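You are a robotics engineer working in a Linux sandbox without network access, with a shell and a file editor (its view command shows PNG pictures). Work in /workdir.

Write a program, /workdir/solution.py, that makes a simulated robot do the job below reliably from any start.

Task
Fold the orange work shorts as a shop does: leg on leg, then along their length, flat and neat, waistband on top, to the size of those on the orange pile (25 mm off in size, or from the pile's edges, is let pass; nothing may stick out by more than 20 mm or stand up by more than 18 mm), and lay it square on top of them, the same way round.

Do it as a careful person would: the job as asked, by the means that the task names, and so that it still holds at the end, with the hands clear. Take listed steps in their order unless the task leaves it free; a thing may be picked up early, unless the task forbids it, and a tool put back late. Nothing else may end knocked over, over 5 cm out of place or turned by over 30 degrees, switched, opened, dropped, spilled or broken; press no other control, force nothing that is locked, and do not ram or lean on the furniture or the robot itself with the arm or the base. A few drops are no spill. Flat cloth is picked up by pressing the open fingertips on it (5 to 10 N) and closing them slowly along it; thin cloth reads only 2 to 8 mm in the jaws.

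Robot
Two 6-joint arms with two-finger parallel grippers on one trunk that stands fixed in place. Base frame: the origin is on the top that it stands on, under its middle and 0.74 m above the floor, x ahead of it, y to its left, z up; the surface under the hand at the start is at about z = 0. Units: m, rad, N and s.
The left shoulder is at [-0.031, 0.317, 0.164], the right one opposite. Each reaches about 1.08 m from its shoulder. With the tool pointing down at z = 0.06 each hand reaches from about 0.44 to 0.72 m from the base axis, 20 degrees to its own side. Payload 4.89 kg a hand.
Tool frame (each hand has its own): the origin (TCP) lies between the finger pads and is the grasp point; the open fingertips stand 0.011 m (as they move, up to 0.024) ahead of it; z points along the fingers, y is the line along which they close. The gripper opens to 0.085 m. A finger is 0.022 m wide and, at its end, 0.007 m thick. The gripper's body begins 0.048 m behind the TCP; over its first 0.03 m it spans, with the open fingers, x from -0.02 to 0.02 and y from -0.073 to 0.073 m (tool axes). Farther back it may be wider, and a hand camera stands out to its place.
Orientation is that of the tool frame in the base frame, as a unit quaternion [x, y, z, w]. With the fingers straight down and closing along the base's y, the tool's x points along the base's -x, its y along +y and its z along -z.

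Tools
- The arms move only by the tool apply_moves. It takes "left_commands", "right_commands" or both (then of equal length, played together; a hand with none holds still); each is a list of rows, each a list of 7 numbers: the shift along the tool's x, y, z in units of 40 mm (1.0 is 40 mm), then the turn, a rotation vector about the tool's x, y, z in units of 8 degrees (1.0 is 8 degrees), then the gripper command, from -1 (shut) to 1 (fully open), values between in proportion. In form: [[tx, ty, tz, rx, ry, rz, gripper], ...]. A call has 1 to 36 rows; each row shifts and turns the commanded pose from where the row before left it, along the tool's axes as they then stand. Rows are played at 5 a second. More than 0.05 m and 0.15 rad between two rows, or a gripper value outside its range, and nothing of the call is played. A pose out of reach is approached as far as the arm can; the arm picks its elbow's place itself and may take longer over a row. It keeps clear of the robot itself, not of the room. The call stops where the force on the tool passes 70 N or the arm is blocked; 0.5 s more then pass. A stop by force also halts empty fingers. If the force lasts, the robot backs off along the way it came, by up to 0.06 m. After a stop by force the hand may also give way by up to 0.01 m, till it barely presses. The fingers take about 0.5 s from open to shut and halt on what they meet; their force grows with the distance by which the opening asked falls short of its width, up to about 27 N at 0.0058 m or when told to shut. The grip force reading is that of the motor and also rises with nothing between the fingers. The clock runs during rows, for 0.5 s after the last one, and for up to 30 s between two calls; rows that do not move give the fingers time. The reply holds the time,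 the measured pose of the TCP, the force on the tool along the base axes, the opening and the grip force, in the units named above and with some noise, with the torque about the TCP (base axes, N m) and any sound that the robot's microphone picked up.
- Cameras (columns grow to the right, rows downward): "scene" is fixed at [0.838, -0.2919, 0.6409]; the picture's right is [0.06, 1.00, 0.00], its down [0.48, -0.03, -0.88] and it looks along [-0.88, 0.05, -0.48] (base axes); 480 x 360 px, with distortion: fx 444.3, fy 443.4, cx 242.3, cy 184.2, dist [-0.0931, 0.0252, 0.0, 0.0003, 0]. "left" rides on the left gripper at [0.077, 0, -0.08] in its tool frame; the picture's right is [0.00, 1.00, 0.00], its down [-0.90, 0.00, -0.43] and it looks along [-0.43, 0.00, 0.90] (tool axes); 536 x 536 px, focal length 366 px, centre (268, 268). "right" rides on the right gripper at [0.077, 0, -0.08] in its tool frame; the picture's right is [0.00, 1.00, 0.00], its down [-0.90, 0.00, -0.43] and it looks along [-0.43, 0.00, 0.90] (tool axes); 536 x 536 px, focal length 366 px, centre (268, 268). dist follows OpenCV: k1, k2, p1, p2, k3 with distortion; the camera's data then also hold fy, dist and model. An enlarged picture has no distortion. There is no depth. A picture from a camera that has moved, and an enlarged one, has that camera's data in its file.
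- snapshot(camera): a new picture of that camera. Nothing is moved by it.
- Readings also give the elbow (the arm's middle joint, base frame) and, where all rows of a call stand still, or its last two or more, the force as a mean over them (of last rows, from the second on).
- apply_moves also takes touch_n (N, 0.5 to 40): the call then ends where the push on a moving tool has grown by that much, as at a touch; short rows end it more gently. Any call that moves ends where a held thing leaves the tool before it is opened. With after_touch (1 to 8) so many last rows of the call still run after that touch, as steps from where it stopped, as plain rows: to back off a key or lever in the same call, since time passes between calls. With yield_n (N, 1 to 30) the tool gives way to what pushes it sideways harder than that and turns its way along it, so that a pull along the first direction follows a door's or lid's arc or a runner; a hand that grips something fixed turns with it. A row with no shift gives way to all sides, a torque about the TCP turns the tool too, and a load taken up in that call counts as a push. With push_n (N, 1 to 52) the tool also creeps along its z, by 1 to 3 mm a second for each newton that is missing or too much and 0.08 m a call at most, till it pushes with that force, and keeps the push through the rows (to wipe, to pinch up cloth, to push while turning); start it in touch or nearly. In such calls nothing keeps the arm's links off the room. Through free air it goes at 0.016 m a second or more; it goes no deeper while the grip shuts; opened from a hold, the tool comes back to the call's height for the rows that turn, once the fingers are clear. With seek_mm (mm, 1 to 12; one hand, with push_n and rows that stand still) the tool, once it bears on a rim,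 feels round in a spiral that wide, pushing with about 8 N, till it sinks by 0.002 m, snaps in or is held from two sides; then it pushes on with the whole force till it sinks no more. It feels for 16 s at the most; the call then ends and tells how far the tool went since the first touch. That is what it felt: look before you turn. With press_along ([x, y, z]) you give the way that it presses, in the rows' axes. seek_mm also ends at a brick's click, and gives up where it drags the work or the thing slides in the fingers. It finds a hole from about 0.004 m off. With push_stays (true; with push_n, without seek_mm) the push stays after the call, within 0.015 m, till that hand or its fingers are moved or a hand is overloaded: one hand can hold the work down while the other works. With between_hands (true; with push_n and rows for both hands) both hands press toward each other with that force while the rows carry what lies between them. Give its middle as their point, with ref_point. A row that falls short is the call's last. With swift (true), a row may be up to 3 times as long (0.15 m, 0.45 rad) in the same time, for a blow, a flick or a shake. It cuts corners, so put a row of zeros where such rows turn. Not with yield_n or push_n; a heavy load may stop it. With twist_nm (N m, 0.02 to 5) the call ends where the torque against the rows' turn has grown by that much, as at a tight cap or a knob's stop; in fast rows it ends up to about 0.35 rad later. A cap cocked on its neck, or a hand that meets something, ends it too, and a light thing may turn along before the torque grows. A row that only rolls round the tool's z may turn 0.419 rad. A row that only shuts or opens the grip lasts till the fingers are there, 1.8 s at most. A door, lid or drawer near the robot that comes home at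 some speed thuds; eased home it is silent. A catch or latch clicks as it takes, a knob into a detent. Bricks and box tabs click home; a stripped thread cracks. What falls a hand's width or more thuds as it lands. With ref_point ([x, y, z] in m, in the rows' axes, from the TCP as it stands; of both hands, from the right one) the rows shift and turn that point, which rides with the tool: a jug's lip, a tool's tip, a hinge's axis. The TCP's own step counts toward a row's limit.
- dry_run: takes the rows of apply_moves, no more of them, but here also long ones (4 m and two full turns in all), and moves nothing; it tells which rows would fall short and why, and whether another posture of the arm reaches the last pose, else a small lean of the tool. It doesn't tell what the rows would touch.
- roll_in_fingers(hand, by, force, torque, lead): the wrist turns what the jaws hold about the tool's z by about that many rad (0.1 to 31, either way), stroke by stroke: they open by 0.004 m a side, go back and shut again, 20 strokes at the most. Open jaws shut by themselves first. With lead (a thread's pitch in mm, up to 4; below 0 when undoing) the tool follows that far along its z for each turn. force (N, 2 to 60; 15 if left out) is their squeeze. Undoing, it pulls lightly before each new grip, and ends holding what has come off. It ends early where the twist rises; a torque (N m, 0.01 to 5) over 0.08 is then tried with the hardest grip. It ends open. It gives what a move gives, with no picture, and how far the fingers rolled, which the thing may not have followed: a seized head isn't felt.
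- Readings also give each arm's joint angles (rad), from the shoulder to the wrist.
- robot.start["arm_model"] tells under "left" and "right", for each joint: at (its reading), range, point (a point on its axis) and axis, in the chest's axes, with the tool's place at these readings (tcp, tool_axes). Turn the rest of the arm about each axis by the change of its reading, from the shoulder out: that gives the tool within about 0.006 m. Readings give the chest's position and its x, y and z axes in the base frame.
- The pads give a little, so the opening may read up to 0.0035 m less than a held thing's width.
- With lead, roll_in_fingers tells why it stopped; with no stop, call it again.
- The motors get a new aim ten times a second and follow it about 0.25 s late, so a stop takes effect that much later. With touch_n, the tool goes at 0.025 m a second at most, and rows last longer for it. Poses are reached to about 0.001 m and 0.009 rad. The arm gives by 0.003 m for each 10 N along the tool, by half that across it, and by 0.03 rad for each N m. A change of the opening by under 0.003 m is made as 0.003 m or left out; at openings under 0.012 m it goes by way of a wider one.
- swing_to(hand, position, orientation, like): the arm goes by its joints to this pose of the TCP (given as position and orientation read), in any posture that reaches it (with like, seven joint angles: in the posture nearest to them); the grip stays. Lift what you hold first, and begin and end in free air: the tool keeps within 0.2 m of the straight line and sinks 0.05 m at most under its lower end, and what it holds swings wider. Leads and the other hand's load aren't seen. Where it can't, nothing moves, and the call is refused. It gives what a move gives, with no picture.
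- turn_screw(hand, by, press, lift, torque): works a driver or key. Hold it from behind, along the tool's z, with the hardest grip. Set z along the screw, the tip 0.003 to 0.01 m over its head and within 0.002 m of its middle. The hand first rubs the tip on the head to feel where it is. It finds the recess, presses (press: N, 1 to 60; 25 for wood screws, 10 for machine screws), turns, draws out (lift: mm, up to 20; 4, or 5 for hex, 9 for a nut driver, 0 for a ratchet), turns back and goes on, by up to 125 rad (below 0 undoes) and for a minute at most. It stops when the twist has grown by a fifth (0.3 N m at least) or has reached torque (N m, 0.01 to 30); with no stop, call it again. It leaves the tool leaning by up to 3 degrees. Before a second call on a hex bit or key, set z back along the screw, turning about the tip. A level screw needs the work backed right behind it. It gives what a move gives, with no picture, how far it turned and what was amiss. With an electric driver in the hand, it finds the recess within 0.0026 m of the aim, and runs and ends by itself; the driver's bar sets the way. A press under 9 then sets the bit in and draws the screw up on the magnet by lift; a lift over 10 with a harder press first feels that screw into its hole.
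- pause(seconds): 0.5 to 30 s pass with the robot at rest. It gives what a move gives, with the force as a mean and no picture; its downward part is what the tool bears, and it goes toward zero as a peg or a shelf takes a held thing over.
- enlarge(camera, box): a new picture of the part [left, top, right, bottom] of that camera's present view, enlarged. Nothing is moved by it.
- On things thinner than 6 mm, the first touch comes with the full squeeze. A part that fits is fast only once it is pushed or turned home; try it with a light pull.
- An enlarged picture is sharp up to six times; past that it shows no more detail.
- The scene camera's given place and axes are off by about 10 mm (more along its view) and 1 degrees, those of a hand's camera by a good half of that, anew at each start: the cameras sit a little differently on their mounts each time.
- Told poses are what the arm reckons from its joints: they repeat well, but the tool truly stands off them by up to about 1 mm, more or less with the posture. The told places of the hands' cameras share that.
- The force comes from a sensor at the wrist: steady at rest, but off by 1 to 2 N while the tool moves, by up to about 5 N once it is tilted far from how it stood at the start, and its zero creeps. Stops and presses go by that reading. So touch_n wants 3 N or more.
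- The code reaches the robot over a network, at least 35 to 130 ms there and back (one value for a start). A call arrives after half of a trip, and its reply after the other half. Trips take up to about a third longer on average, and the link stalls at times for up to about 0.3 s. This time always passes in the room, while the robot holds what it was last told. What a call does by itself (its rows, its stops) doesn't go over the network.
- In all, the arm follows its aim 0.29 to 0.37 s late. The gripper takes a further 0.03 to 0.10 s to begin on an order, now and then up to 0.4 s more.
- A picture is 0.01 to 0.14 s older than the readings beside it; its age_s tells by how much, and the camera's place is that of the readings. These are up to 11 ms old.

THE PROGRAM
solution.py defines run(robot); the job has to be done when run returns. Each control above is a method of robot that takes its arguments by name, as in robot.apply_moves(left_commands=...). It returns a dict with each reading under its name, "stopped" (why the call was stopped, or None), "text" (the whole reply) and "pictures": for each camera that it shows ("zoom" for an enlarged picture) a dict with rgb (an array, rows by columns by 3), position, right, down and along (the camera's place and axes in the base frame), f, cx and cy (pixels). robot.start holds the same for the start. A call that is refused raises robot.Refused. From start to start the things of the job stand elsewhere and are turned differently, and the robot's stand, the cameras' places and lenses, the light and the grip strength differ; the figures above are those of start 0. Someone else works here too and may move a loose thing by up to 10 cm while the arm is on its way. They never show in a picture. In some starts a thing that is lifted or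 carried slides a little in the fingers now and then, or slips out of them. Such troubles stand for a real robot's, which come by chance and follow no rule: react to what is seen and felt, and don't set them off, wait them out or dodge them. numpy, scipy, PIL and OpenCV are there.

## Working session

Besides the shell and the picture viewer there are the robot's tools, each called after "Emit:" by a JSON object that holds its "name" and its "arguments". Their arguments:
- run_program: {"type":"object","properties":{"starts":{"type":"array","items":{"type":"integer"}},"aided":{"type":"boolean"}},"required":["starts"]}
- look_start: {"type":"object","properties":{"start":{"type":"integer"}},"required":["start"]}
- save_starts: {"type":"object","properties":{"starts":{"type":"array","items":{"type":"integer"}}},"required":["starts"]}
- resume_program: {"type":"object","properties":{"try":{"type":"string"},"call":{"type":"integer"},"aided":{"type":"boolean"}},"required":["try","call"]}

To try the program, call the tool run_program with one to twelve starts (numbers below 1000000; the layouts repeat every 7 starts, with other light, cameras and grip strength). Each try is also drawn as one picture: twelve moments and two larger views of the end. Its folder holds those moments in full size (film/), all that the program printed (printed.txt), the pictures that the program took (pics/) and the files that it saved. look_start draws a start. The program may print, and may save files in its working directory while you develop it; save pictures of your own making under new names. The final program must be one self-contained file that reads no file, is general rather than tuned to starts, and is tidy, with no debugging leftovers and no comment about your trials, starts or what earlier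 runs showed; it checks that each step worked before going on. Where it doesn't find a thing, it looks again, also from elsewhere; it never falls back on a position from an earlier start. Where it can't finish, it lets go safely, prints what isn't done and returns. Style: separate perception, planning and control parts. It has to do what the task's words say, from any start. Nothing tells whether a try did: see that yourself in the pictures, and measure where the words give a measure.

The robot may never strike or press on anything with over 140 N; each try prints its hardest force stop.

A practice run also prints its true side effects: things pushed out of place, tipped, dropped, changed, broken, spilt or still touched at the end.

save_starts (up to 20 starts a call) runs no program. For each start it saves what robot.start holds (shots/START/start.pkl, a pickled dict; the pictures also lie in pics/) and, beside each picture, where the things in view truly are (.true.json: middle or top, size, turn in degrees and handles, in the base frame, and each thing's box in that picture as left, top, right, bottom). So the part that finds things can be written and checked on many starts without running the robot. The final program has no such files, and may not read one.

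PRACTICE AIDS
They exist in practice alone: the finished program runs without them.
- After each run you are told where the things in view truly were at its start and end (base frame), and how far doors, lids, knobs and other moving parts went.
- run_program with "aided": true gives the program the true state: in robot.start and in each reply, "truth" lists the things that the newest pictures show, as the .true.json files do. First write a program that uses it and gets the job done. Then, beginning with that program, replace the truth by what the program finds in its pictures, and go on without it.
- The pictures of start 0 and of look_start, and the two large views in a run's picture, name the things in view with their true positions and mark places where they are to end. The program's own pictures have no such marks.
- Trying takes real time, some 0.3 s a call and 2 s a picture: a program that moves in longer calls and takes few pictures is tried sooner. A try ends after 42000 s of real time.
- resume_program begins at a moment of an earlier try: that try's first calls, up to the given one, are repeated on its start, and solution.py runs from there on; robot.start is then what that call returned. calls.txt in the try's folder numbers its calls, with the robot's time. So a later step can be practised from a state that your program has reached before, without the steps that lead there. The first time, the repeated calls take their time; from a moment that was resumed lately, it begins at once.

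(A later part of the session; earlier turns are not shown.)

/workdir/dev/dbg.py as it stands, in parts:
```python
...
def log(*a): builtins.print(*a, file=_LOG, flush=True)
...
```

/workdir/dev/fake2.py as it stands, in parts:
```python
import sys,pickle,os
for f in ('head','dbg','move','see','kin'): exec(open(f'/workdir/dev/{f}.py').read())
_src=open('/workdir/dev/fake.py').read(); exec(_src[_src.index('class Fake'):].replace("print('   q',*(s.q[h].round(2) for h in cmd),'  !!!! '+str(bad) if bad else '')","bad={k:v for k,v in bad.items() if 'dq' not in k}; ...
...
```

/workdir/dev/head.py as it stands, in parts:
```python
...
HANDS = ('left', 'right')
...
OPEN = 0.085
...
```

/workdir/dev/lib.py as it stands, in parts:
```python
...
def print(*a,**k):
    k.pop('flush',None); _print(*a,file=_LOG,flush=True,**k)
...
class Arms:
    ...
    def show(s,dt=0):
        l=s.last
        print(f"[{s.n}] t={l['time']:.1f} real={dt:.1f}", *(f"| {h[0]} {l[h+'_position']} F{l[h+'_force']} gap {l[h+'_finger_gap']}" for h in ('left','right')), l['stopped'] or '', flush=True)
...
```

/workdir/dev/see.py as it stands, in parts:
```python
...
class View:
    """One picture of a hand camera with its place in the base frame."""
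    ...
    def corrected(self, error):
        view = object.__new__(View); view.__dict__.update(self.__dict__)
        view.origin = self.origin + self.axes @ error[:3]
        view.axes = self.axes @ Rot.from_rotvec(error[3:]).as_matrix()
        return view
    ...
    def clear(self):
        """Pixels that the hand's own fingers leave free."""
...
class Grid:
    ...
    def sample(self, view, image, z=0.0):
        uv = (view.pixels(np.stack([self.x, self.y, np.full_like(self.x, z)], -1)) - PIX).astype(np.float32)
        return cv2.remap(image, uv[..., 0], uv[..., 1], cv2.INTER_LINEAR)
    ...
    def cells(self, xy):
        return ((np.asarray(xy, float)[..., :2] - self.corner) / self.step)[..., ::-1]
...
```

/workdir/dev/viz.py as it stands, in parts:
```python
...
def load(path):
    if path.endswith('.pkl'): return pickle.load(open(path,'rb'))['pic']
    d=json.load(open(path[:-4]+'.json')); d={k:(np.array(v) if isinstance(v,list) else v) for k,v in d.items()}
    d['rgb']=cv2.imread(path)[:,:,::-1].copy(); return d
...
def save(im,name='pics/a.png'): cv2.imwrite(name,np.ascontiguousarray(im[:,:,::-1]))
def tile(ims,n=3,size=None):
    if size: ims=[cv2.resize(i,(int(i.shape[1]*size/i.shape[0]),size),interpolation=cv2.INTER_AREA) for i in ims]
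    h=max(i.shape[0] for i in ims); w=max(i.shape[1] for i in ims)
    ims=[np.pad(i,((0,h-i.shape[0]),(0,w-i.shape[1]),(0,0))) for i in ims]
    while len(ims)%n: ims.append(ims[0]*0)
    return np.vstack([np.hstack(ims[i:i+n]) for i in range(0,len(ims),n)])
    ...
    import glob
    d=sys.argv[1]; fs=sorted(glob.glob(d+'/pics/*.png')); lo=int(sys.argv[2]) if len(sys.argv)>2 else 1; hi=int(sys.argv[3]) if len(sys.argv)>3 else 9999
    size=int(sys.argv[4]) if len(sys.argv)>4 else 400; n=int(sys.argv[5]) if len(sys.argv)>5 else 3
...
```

```bash
cd /workdir; for s in 24 25 26 27 28 30 31 32 33 34 35; do echo "$s: $(grep -h '^TIP\|^HELD\|^SPAN\|^KEEP\|no seam' runs/010_start$s/log.txt | sed 's/inward//; s/\[ */[/; s/  */ /g' | tr '\n' ';' | cut -c1-520)"; done; grep -v 'snap' runs/010_start25/log.txt | cut -c1-200
```

```text
24: TIP [0.247 -0.029] -77 is H1 off 0.008;TIP [0.363 0.17 ] 87 is H0 off 0.076;HELD left H1 0.023;SPAN 0.618;TIP [0.364 -0.1 ] -141 is W3 off 0.119;HELD left H1 0.023;HELD right H0 0.063;KEEP left nearer is right W hand right;TIP [0.378 0.135] -163 is W2 off 0.008;SPAN 0.451;HELD left H1 0.086;HELD right W2 0.082;SPAN 0.499;
25: TIP [0.36 -0.063] -78 is H1 off 0.015;TIP [0.488 0.118] 109 is H0 off 0.061;HELD left H1 0.019;SPAN 0.619;TIP [0.383 -0.096] -136 is W3 off 0.165;HELD left H1 0.019;HELD right H0 0.044;KEEP left nearer is right W hand right;TIP [0.427 0.123] -155 is W2 off 0.008;SPAN 0.453;HELD left H1 0.08;HELD right W2 0.086;SPAN 0.5;
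26: TIP [0.398 -0.285] -117 is H1 off 0.007;TIP [0.306 0.125] 67 is H0 off 0.02;HELD left H1 0.025;SPAN 0.62;TIP [0.475 -0.139] 168 is W3 off 0.044;HELD left H1 0.024;HELD right H0 0.019;KEEP left nearer is right W hand right;TIP [0.454 0.134] 179 is W2 off 0.08;SPAN 0.472;HELD left H1 0.091;HELD right W2 0.088;SPAN 0.498;
27: TIP [0.405 -0.133] -93 is H1 off 0.016;TIP [0.412 0.093] 116 is H0 off 0.012;HELD left H1 0.027;SPAN 0.619;TIP [0.441 -0.114] -180 is W3 off 0.094;HELD left H1 0.027;HELD right H0 0.042;KEEP left nearer is right W hand right;TIP [0.462 0.169] -149 is W2 off 0.006;SPAN 0.455;HELD left H1 0.083;HELD right W2 0.082;SPAN 0.5;
28: TIP [0.323 0.003] -94 is H1 off 0.032;TIP [0.28 0.167] 90 is H0 off 0.062;HELD left H1 0.025;SPAN 0.619;TIP [0.433 -0.104] -174 is W3 off 0.061;HELD left H1 0.026;HELD right H0 0.059;KEEP left nearer is right W hand right;TIP [0.441 0.19 ] -157 is W2 off 0.004;SPAN 0.411;HELD left H1 0.079;HELD right W2 0.085;SPAN 0.499;
30: TIP [0.395 -0.287] -119 is H1 off 0.007;TIP [0.355 0.085] 90 is H0 off 0.01;HELD left H1 0.026;SPAN 0.619;TIP [0.484 -0.134] 168 is W3 off 0.035;HELD left H1 0.026;HELD right H0 0.015;KEEP left nearer is right W hand right;TIP [0.456 0.095] -179 is W2 off 0.13;SPAN 0.497;
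31: TIP [0.41 -0.133] -97 is H1 off 0.014;TIP [0.406 0.089] 114 is H0 off 0.014;HELD left H1 0.024;SPAN 0.62;TIP [0.421 -0.166] 163 is W3 off 0.046;HELD left H1 0.025;HELD right H0 0.036;KEEP left nearer is right W hand right;TIP [0.44 0.165] -155 is W2 off 0.01;SPAN 0.454;HELD left H1 0.082;HELD right W3 0.384;SPAN 0.5;
32: TIP [0.286 -0.009] -92 is H1 off 0.006;TIP [0.289 0.19 ] 90 is W3 off 0.101;HELD left H1 0.032;SPAN 0.594;
33: TIP [0.299 -0.091] -74 is H1 off 0.017;TIP [0.251 0.103] 67 is H0 off 0.018;HELD left H1 0.029;SPAN 0.62;TIP [0.445 0.053] 136 is W2 off 0.145;HELD left H1 0.029;HELD right H0 0.018;KEEP right nearer is left W hand left;TIP [0.479 -0.184] 156 is W3 off 0.015;SPAN 0.485;HELD left W2 0.429;HELD right H0 0.044;
34: TIP [0.398 -0.287] -110 is H1 off 0.014;TIP [0.332 0.167] 90 is H0 off 0.078;HELD left H1 0.032;SPAN 0.604;
35: TIP [0.425 -0.135] -93 is H1 off 0.014;TIP [0.352 0.107] 102 is H0 off 0.012;HELD left H1 0.025;SPAN 0.619;TIP [0.435 -0.119] 178 is W3 off 0.073;HELD left H1 0.025;HELD right H0 0.025;KEEP left nearer is right W hand right;TIP [0.441 0.173] -164 is W2 off 0.022;SPAN 0.453;HELD left H1 0.091;HELD right W2 0.084;SPAN 0.5;
[1] t=1.1 (2 rows 1.1s, real 3) | l [ 0.552 -0.093  0.42 ] F[-0.2, 0.2, 0.8] g85.1 | r [ 0.459 -0.64   0.42 ] F[-0.1, -0.6, -0.2] g85.1  
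[2] t=3.1 (7 rows 2.0s, real 7) | l [0.35  0.2   0.301] F[0.2, -1.0, 0.6] g85.1 | r [ 0.25 -0.62  0.48] F[0.0, 0.1, 0.1] g85.1  
[5] t=5.3 (7 rows 2.2s, real 6) | l [0.33  0.22  0.251] F[-0.6, -0.4, 0.9] g85.1 | r [ 0.358 -0.298  0.272] F[-0.2, -0.5, 0.5] g85.1  
[8] t=7.5 (7 rows 2.2s, real 7) | l [0.329 0.22  0.5  ] F[-0.3, 0.6, -0.2] g85.1 | r [ 0.33  -0.221  0.5  ] F[-0.1, -0.6, -0.5] g85.1  
calib (211, np.float64(8.701536540156901), np.float64(0.18791453514833967)) {'left': array([-0.009, -0.003, -0.006,  0.005, -0.008, -0.005]), 'right': array([-0.001, -0.005,  0.008, -0.001, -0.001,  0
[11] t=10.4 (6 rows 2.9s, real 8) | l [0.329 0.22  0.5  ] F[-0.1, -0.1, 0.4] g85.1 | r [ 0.198 -0.181  0.076] F[0.1, -0.4, 0.1] g85.1  
[12] t=14.7 (9 rows 4.3s, real 163) | l [0.329 0.22  0.5  ] F[-0.4, -0.6, 0.4] g85.1 | r [ 0.202 -0.179  0.03 ] F[-1.3, 0.1, 20.0] g7.6  
[13] t=17.4 (10 rows 2.7s, real 84) | l [0.36 0.3  0.42] F[-0.7, -0.6, 0.5] g85.1 | r [ 0.329 -0.058  0.654] F[-0.2, -0.4, -2.4] g6.9  
[14] t=20.3 (11 rows 2.9s, real 74) | l [0.361 0.02  0.36 ] F[0.5, -0.1, 0.8] g85.1 | r [ 0.399 -0.499  0.238] F[-0.1, 0.4, -1.1] g6.9  
TIP [ 0.36  -0.063] inward -78 is H1 off 0.015
[16] t=22.7 (5 rows 2.4s, real 66) | l [ 0.366 -0.088  0.076] F[-0.7, -0.9, 0.8] g69.6 | r [ 0.398 -0.5    0.238] F[-0.1, 0.3, -0.7] g6.9  
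[17] t=26.6 (9 rows 3.9s, real 122) | l [ 0.366 -0.088  0.026] F[0.6, -0.3, 6.9] g3.6 | r [ 0.398 -0.5    0.238] F[0.0, -0.2, -1.0] g6.9  
[18] t=27.9 (3 rows 1.3s, real 41) | l [ 0.366 -0.088  0.026] F[0.7, -0.4, 6.9] g3.6 | r [ 0.42  -0.419  0.15 ] F[0.1, -0.7, -0.1] g6.3  
[19] t=29.4 (1 rows 1.5s, real 46) | l [ 0.366 -0.088  0.026] F[0.7, -0.3, 6.8] g3.6 | r [ 0.42  -0.42   0.149] F[0.1, -0.4, 0.2] g85.1  
[20] t=32.3 (11 rows 2.9s, real 75) | l [0.31  0.148 0.685] F[0.1, -0.5, -1.8] g3.6 | r [ 0.359 -0.201  0.421] F[0.5, -0.5, 0.1] g85.1  
[21] t=35.4 (12 rows 3.1s, real 75) | l [0.384 0.658 0.297] F[-0.1, -1.5, -0.3] g3.6 | r [0.361 0.041 0.36 ] F[0.1, -0.8, 0.4] g85.1  
TIP [0.488 0.118] inward 109 is H0 off 0.061
HELD left H1 0.019
[23] t=37.8 (5 rows 2.4s, real 56) | l [0.384 0.658 0.297] F[-0.1, -2.0, 0.4] g3.6 | r [0.481 0.141 0.076] F[-0.1, -0.7, -0.1] g69.3  
[24] t=40.9 (9 rows 3.1s, real 87) | l [0.384 0.658 0.297] F[-0.3, -1.9, 0.0] g3.6 | r [0.481 0.142 0.028] F[-0.6, -0.1, 9.1] g7.3  
[25] t=44.2 (9 rows 3.3s, real 93) | l [0.48 0.26 0.56] F[-0.1, -0.5, -0.3] g3.6 | r [ 0.483 -0.26   0.556] F[-0.5, 0.6, -1.9] g6.9  
[26] t=46.9 (3 rows 2.7s, real 72) | l [0.479 0.31  0.56 ] F[-0.6, -3.4, 0.0] g3.6 | r [ 0.483 -0.309  0.556] F[0.2, 1.8, -1.4] g6.9  
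SPAN 0.619
[28] t=49.9 (11 rows 3.0s, real 76) | l [0.21  0.306 0.26 ] F[-0.3, -1.8, 0.4] g3.6 | r [ 0.209 -0.305  0.26 ] F[0.5, 0.9, -0.8] g6.9  
TIP [ 0.383 -0.096] inward -136 is W3 off 0.165
HELD left H1 0.019
HELD right H0 0.044
KEEP left nearer is right W hand right
[31] t=52.3 (3 rows 2.4s, real 67) | l [0.211 0.306 0.26 ] F[-0.1, -1.3, 0.4] g3.6 | r [ 0.271 -0.241  0.13 ] F[0.0, -0.3, -0.4] g6.9  
[32] t=53.8 (1 rows 1.5s, real 41) | l [0.211 0.306 0.26 ] F[-0.5, -1.2, 0.4] g3.6 | r [ 0.27 -0.24  0.13] F[-0.4, -0.4, 0.4] g85.1  
[33] t=55.5 (5 rows 1.7s, real 42) | l [0.211 0.306 0.26 ] F[0.1, -0.7, 0.2] g3.6 | r [ 0.42  -0.126  0.3  ] F[-0.1, -0.4, 0.5] g85.1  
TIP [0.427 0.123] inward -155 is W2 off 0.008
[35] t=57.4 (5 rows 1.9s, real 44) | l [0.211 0.306 0.26 ] F[0.1, -0.6, 0.2] g3.6 | r [0.405 0.113 0.075] F[-0.1, -0.5, 0.3] g60.1  
[36] t=60.7 (9 rows 3.3s, real 100) | l [0.211 0.306 0.26 ] F[0.4, -0.4, 0.7] g3.6 | r [0.405 0.113 0.028] F[-1.5, -0.4, 9.4] g5.0  
[37] t=61.9 (3 rows 1.2s, real 40) | l [0.211 0.306 0.26 ] F[0.3, -0.7, 0.8] g3.6 | r [0.403 0.113 0.146] F[-0.3, -1.0, -1.1] g5.0  
[38] t=65.1 (8 rows 3.2s, real 91) | l [0.498 0.228 0.631] F[0.8, -1.4, -0.9] g3.6 | r [ 0.502 -0.148  0.518] F[-0.8, 0.2, -1.2] g5.0  
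[39] t=67.3 (3 rows 2.2s, real 59) | l [0.498 0.257 0.639] F[-0.3, -4.1, -0.9] g3.6 | r [ 0.501 -0.177  0.511] F[-0.3, 2.8, -0.4] g5.0 stopped in row 3 (left hand): the force on the tool changed by as
SPAN 0.453
[41] t=70.4 (12 rows 3.1s, real 84) | l [0.169 0.257 0.285] F[0.9, -3.4, 0.2] g3.6 | r [ 0.172 -0.176  0.172] F[-0.2, 2.1, 0.2] g5.0  
[44] t=72.8 (8 rows 2.4s, real 71) | l [0.395 0.256 0.035] F[-1.6, -2.2, 1.5] g3.6 | r [ 0.286 -0.176  0.037] F[1.0, 1.9, 0.4] g5.0  
[45] t=75.7 (6 rows 2.9s, real 55) | l [0.396 0.255 0.089] F[-0.4, -0.5, 1.1] g45.2 | r [ 0.285 -0.176  0.09 ] F[0.1, 0.0, -0.4] g44.9  
HELD left H1 0.08
HELD right W2 0.086
[46] t=77.6 (6 rows 1.9s, real 6) | l [0.35  0.171 0.5  ] F[0.3, 0.0, -0.1] g85.1 | r [ 0.351 -0.169  0.499] F[-0.4, -0.1, -0.4] g85.1  
SEAM [ 0.405 -0.207  0.01 ] [0.4   0.28  0.013] 0.48703490634655744
[57] t=80.1 (6 rows 2.5s, real 6) | l [0.388 0.259 0.076] F[-0.8, -0.8, 1.1] g50.2 | r [ 0.393 -0.185  0.076] F[-0.1, -0.1, 0.1] g50.2  
[58] t=92.2 (9 rows 12.1s, real 332) | l [0.389 0.258 0.024] F[1.0, -0.8, 3.5] g4.3 | r [ 0.394 -0.185  0.028] F[-1.0, 1.0, 14.1] g7.9  
[59] t=93.5 (3 rows 1.3s, real 36) | l [0.388 0.257 0.119] F[0.1, -1.3, -0.3] g4.0 | r [ 0.392 -0.185  0.116] F[-0.5, 0.7, -1.1] g7.3  
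[60] t=95.9 (8 rows 2.4s, real 59) | l [0.501 0.226 0.63 ] F[0.1, -0.5, 0.2] g4.0 | r [ 0.499 -0.149  0.52 ] F[-0.4, 0.0, -1.4] g7.3  
[61] t=98.9 (3 rows 3.0s, real 61) | l [0.501 0.278 0.645] F[0.1, -1.7, -1.2] g4.0 | r [ 0.499 -0.201  0.505] F[-0.7, 0.9, -1.0] g7.3  
SPAN 0.5
```

View /workdir/runs/010_start25/film.png

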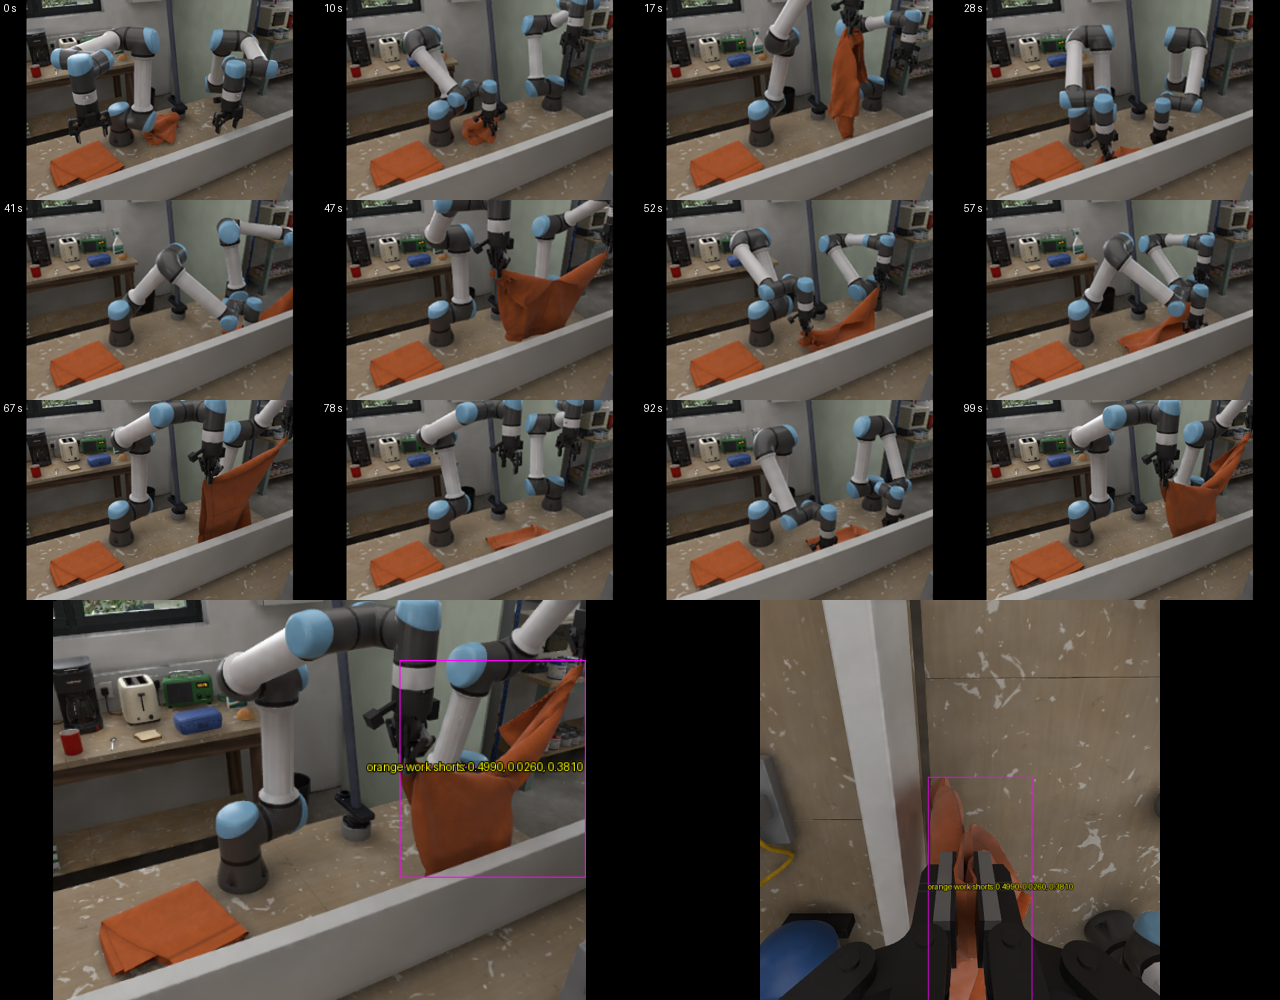

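```bash
cd /workdir; for s in 24 25 26 27 28 30 31 33 35; do echo "$s: $(grep -h '(9 rows' runs/010_start$s/log.txt | sed 's/.*(9 rows \([0-9.]*\)s.*F\(\[[^]]*\]\) \(g[0-9.]*\).*F\(\[[^]]*\]\) \(g[0-9.]*\).*/\1 \3 \5/' | tr '\n' ';')"; done
cat > dev/show.py <<'E'
import sys,glob,re; sys.path.insert(0,'/workdir/dev')
from viz import load,save,tile
import pickle,os,json
for f in ('head','move','see'): exec(open(f'/workdir/dev/{f}.py').read())
def views(run):
    try: E=pickle.load(open(run+'/errors.pkl','rb'))
    except Exception: E={h:np.zeros(6) for h in HANDS}
    out={}; hand='right'; gaps={}; g={h:OPEN for h in HANDS}
    for l in open(run+'/log.txt'):
        m=re.match(r'\[(\d+)\] t=.*?g([\d.]+) \|.*?g([\d.]+)',l)
        if m: g=dict(left=float(m[2])/1000,right=float(m[3])/1000)
        m=re.match(r'\[(\d+)\] snap',l)
        if m: gaps[int(m[1])]=g
    for f in sorted(glob.glob(run+'/pics/*.png'),key=lambda f:int(os.path.basename(f).split('_')[0])):
        k,cam=os.path.basename(f)[:-4].split('_'); k=int(k)
        if cam=='scene' or k==0: continue
        out[k]=(f,cam,hand:=(cam if cam!='zoom' else hand))
    class L(dict):
        def __getitem__(s,k):
            f,cam,hand=dict.__getitem__(s,k); p=load(f); v=View(p,hand,gaps.get(k,{hand:OPEN})[hand]).corrected(E[hand]); v.cam=cam; return v
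        def cam(s,k): return dict.__getitem__(s,k)[1]
    return L(out)
def truths(run):
    T={}
    for l in open(run+'/log.txt'):
        m=re.match(r'\[(\d+)\] snap \w+ H (\[.*\]) W (\[.*\]) C (\[.*\]) top',l)
        if m: T[int(m[1])]=np.array(eval(m[2])+eval(m[3])+[eval(m[4])])
    return T
G0=Grid(0.05,0.6,-0.42,0.42,0.002)
def plan(vs,grid=G0,z=0.005,T=None,label=''):
    acc=0;W=0
    for v in vs:
        d=np.hypot(grid.x-v.origin[0],grid.y-v.origin[1]); w=(grid.sample(v,(v.clear() if v.cam!='zoom' else np.ones((536,536),np.uint8))*255,z)==255)*np.exp(-d*40)*(v.f/366)**4+1e-30
        acc=acc+grid.sample(v,v.rgb,z)*w[...,None]; W=W+w
    im=np.ascontiguousarray((acc/W[...,None]).astype(np.uint8))
    for x in np.arange(-0.2,0.7,0.1):
        for y in np.arange(-1,0.7,0.1): cv2.circle(im,tuple(grid.cells((x,y)).round().astype(int)),1,(0,255,255) if abs(y)>0.01 else (255,255,255),-1)
    if T is not None:
        for p,n in zip(T,('H0','H1','W2','W3','C')):
            c=tuple(grid.cells(p).round().astype(int)); cv2.circle(im,c,2,(0,255,0),-1); cv2.putText(im,n+(f' {p[2]*100:.0f}' if p[2]>0.025 else ''),(c[0]+4,c[1]),0,0.4,(0,255,0),1)
    cv2.putText(im,label,(3,12),0,0.45,(255,255,0),1); return im
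E
cat > /tmp/a.py <<'E'
exec(open('/workdir/dev/show.py').read())
ims=[]
for s in (24,25,26,27,28,31,33,35):
    run=f'runs/010_start{s}'; V=views(run); T=truths(run); ks=[k for k in V if V.cam(k)!='zoom']
    z0=min(k for k in V if V.cam(k)=='zoom')
    for k in (z0-6,z0-1):
        ims.append(plan([V[k-1],V[k]],T=T[k],label=f'{s}:{k}'))
save(tile(ims,4))
E
python3 /tmp/a.py
```

```text
24: 4.0 g85.3 g4.7;4.1 g8.6 g4.3;3.4 g4.0 g8.3;8.0 g4.0 g6.8;7.7 g6.8 g6.8;
25: 4.3 g85.1 g7.6;3.9 g3.6 g6.9;3.1 g3.6 g7.3;3.3 g3.6 g6.9;3.3 g3.6 g5.0;12.1 g4.3 g7.9;
26: 3.7 g85.1 g3.9;4.1 g4.4 g3.9;7.3 g4.4 g7.1;3.5 g4.4 g3.7;8.1 g4.4 g6.9;3.4 g4.8 g3.9;
27: 4.0 g85.3 g8.4;4.2 g3.6 g8.4;4.1 g3.2 g4.3;3.5 g3.2 g4.3;7.8 g3.2 g5.2;8.3 g3.6 g6.9;
28: 7.4 g85.2 g4.0;7.5 g6.8 g3.6;3.8 g4.8 g4.4;3.5 g4.8 g4.8;8.1 g9.2 g6.0;
30: 3.7 g85.3 g3.9;4.0 g3.9 g3.9;7.3 g3.9 g5.2;2.5 g3.9 g5.2;2.6 g3.9 g5.2;8.1 g3.9 g7.3;
31: 3.7 g85.1 g8.7;3.9 g4.2 g8.7;4.0 g4.2 g3.4;3.4 g4.2 g3.4;2.4 g4.2 g3.4;8.3 g4.2 g7.6;2.6 g4.2 g0.0;7.9 g6.1 g6.5;
33: 4.1 g85.3 g8.1;3.6 g4.9 g6.7;3.9 g3.5 g4.1;2.6 g3.5 g3.5;7.7 g8.4 g3.5;3.4 g0.0 g3.2;
35: 3.7 g85.2 g8.1;7.4 g4.4 g8.1;3.7 g4.4 g4.0;3.4 g4.4 g4.0;2.5 g4.4 g4.0;4.1 g4.4 g4.0;2.5 g4.4 g4.0;7.9 g3.6 g8.1;Traceback (most recent call last):
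  File "/tmp/a.py", line 7, in <module>
    ims.append(plan([V[k-1],V[k]],T=T[k],label=f'{s}:{k}'))
                     ~^^^^^
  File "<string>", line 20, in __getitem__
KeyError: 54
```

View /workdir/pics/a.png

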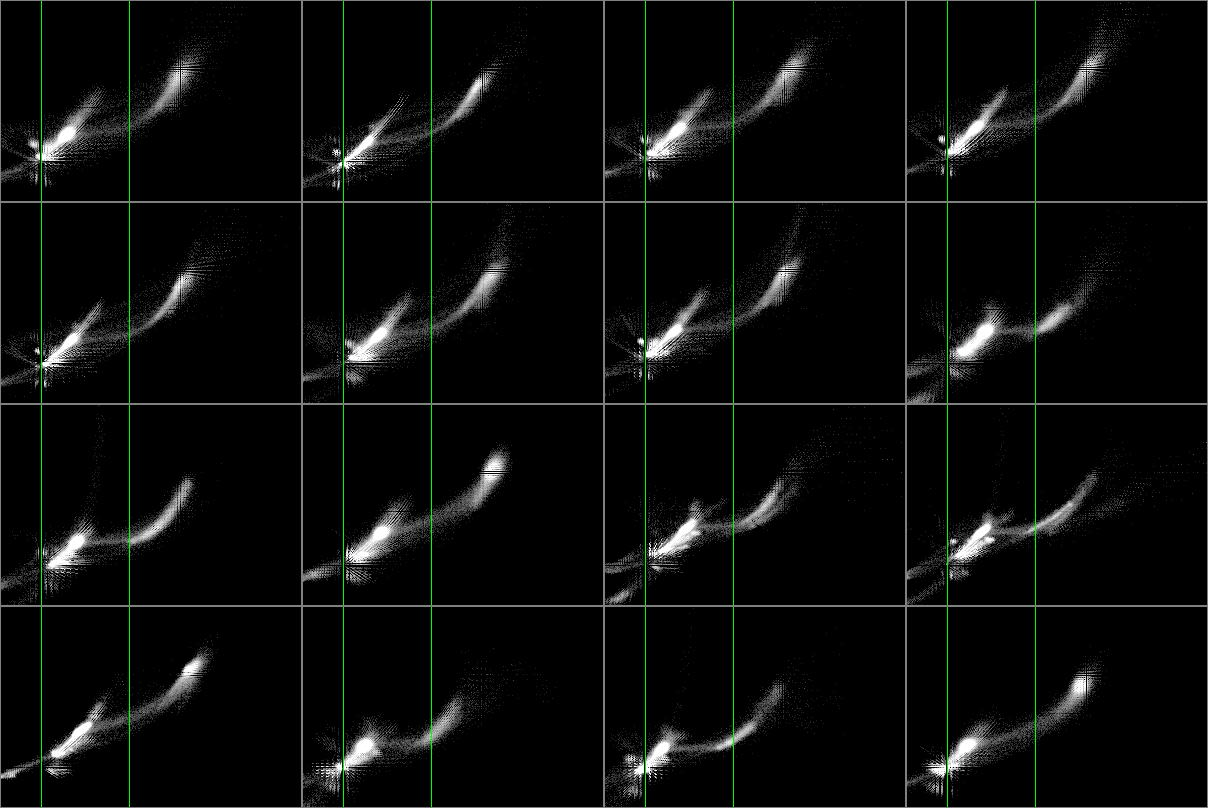

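```bash
cd /workdir; python3 - <<'E'
s=open('dev/show.py').read()
s=s.replace("""        m=re.match(r'\\[(\\d+)\\] snap',l)
        if m: gaps[int(m[1])]=g
""","""        m=re.match(r'\\[(\\d+)\\] snap',l)
        if m: gaps[int(m[1])]=g
    calls=[int(l.split()[0]) for l in open(run+'/calls.txt') if l.split()[-1] in('snapshot','enlarge')]
    calls=iter(calls)
""").replace("        if cam=='scene' or k==0: continue\n","        if k==0: continue\n        k=next(calls)\n        if cam=='scene': out[k]=(f,cam,'right'); continue\n")
open('dev/show.py','w').write(s)
E
cat > /tmp/a.py <<'E'
exec(open('/workdir/dev/show.py').read())
ims=[]
for s in (24,25,26,27,28,31,33,35):
    run=f'runs/010_start{s}'; V=views(run); T=truths(run)
    z0=min(k for k in V if V.cam(k)=='zoom')
    for k in (z0-6,z0-1):
        ims.append(plan([V[k-1],V[k]],T=T[k],label=f'{s}:{k}'))
save(tile(ims,4))
E
python3 /tmp/a.py
```

```text
(no output)
```

View /workdir/pics/a.png

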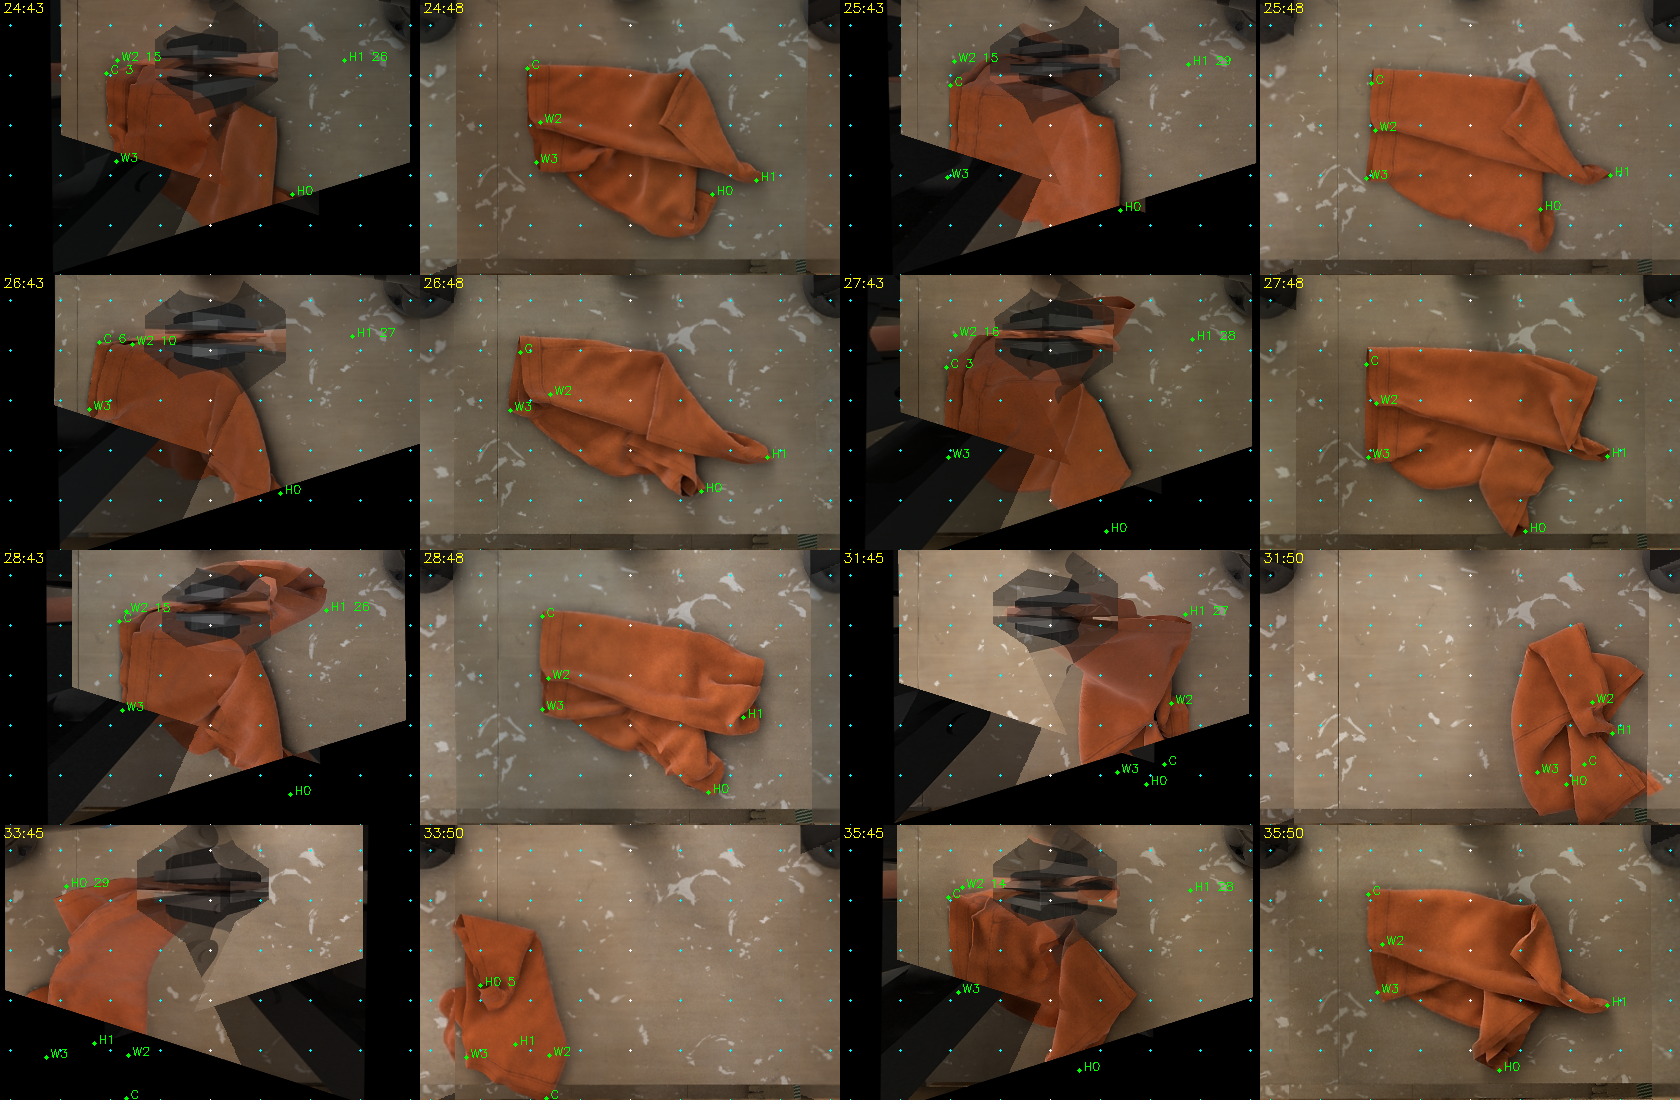

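```bash
cd /workdir; cat > /tmp/a.py <<'E'
exec(open('/workdir/dev/show.py').read())
ims=[]
for s in (24,25,26,27,28,30,31,33,35):
    run=f'runs/010_start{s}'; V=views(run); T=truths(run)
    k=min(k for k in V if V.cam(k)=='scene')
    print(s,T[k].round(2).tolist())
    a=V[k].rgb.copy(); cv2.putText(a,str(s),(3,22),0,0.8,(255,255,0),2); ims.append(cv2.resize(a,(367,275),interpolation=cv2.INTER_AREA))
    k=[j for j in V if j>k][2]
    ims.append(plan([V[k]],T=T[k],label=f'{s}:{k}'))
save(tile(ims,4))
E
python3 /tmp/a.py
```

```text
24 [[0.49, -0.31, 0.5], [0.48, 0.32, 0.54], [0.46, 0.08, 0.18], [0.47, -0.18, 0.21], [0.46, -0.05, 0.2]]
25 [[0.49, -0.27, 0.53], [0.49, 0.33, 0.56], [0.48, 0.1, 0.15], [0.45, -0.23, 0.2], [0.46, -0.07, 0.18]]
26 [[0.47, -0.32, 0.56], [0.48, 0.33, 0.54], [0.45, 0.16, 0.13], [0.49, -0.16, 0.12], [0.45, -0.01, 0.13]]
27 [[0.47, -0.34, 0.53], [0.49, 0.34, 0.56], [0.46, 0.12, 0.13], [0.44, -0.17, 0.15], [0.44, -0.02, 0.15]]
28 [[0.47, -0.32, 0.5], [0.48, 0.3, 0.54], [0.51, 0.14, 0.19], [0.48, -0.14, 0.19], [0.49, -0.01, 0.2]]
30 [[0.48, -0.32, 0.56], [0.48, 0.32, 0.54], [0.52, 0.18, 0.12], [0.54, -0.16, 0.11], [0.54, 0.0, 0.12]]
31 [[0.48, -0.34, 0.55], [0.49, 0.32, 0.54], [0.51, 0.13, 0.14], [0.5, -0.18, 0.16], [0.57, -0.03, 0.16]]
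33 [[0.48, -0.33, 0.56], [0.48, 0.34, 0.55], [0.51, 0.17, 0.12], [0.53, -0.16, 0.12], [0.54, -0.0, 0.13]]Traceback (most recent call last):
  File "/tmp/a.py", line 9, in <module>
    ims.append(plan([V[k]],T=T[k],label=f'{s}:{k}'))
                             ~^^^
KeyError: 35
```

View /workdir/pics/a.png

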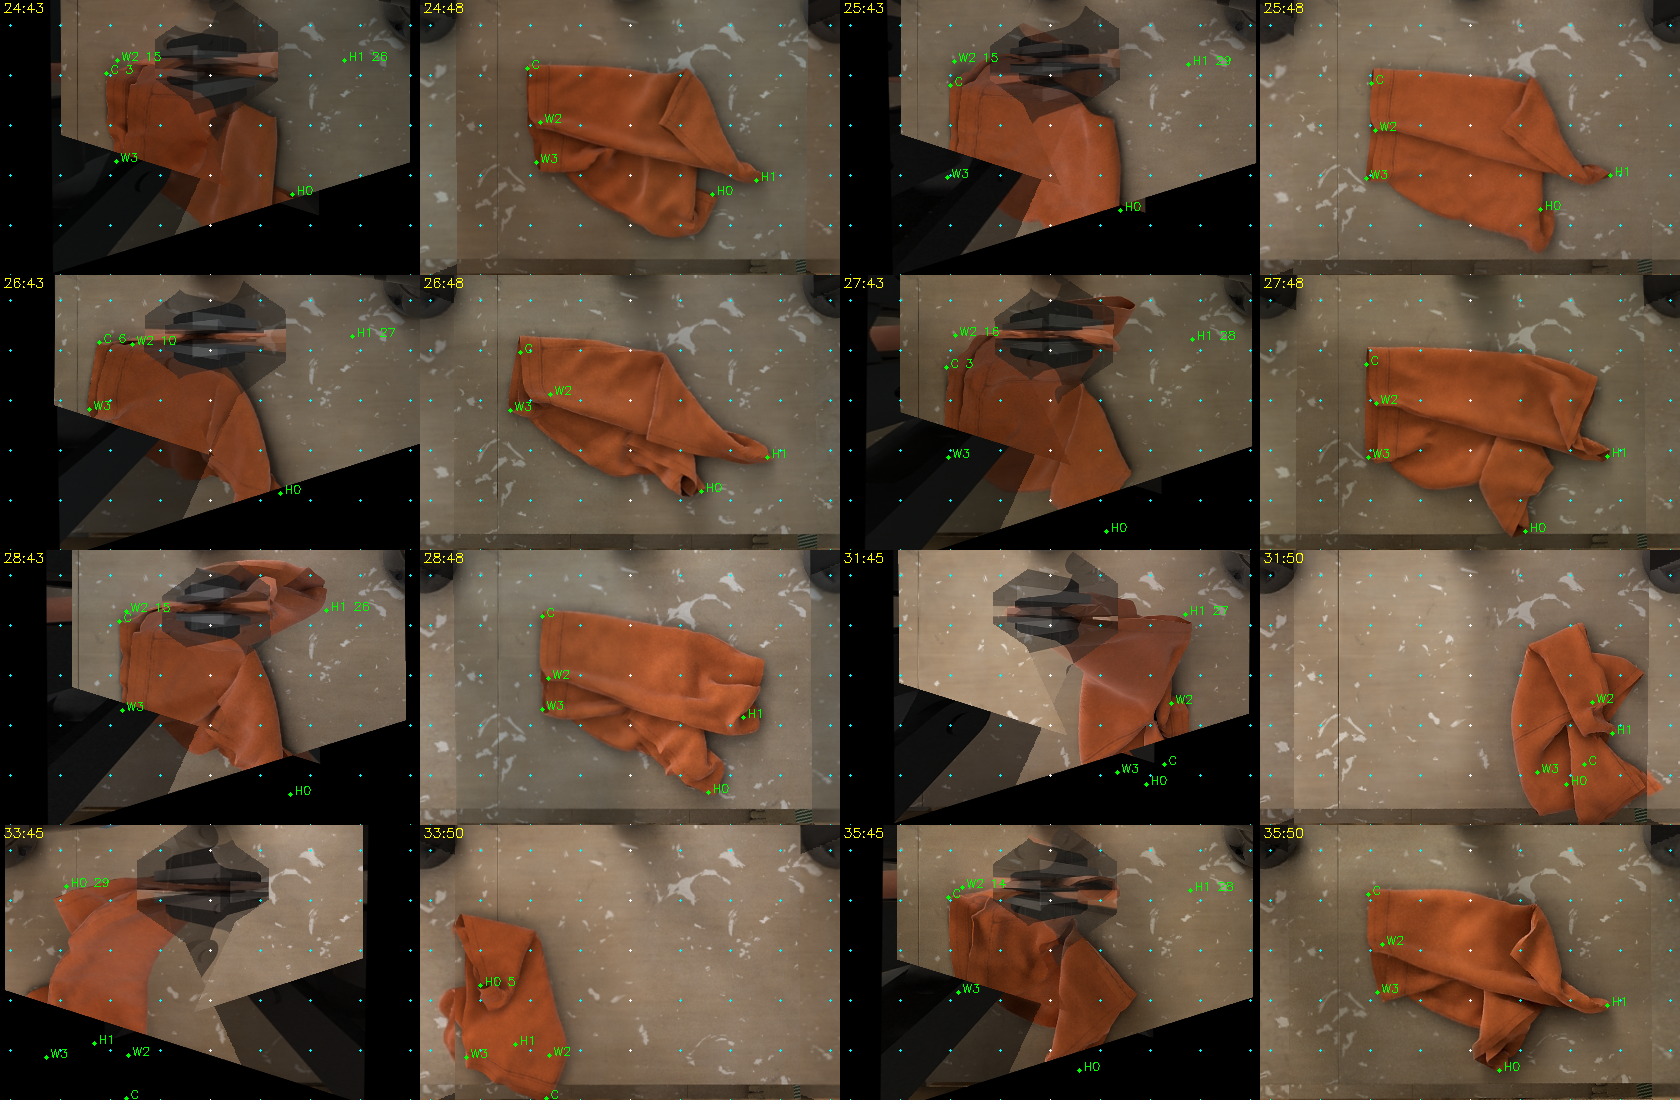

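```bash
cd /workdir; sed -i "1a import os\nif os.path.exists('/workdir/pics/a.png'): os.remove('/workdir/pics/a.png')" dev/show.py; sed -i 's/T=T\[k\]/T=T.get(k)/; /print(s/d' /tmp/a.py; python3 /tmp/a.py
```

```text
(no output)
```

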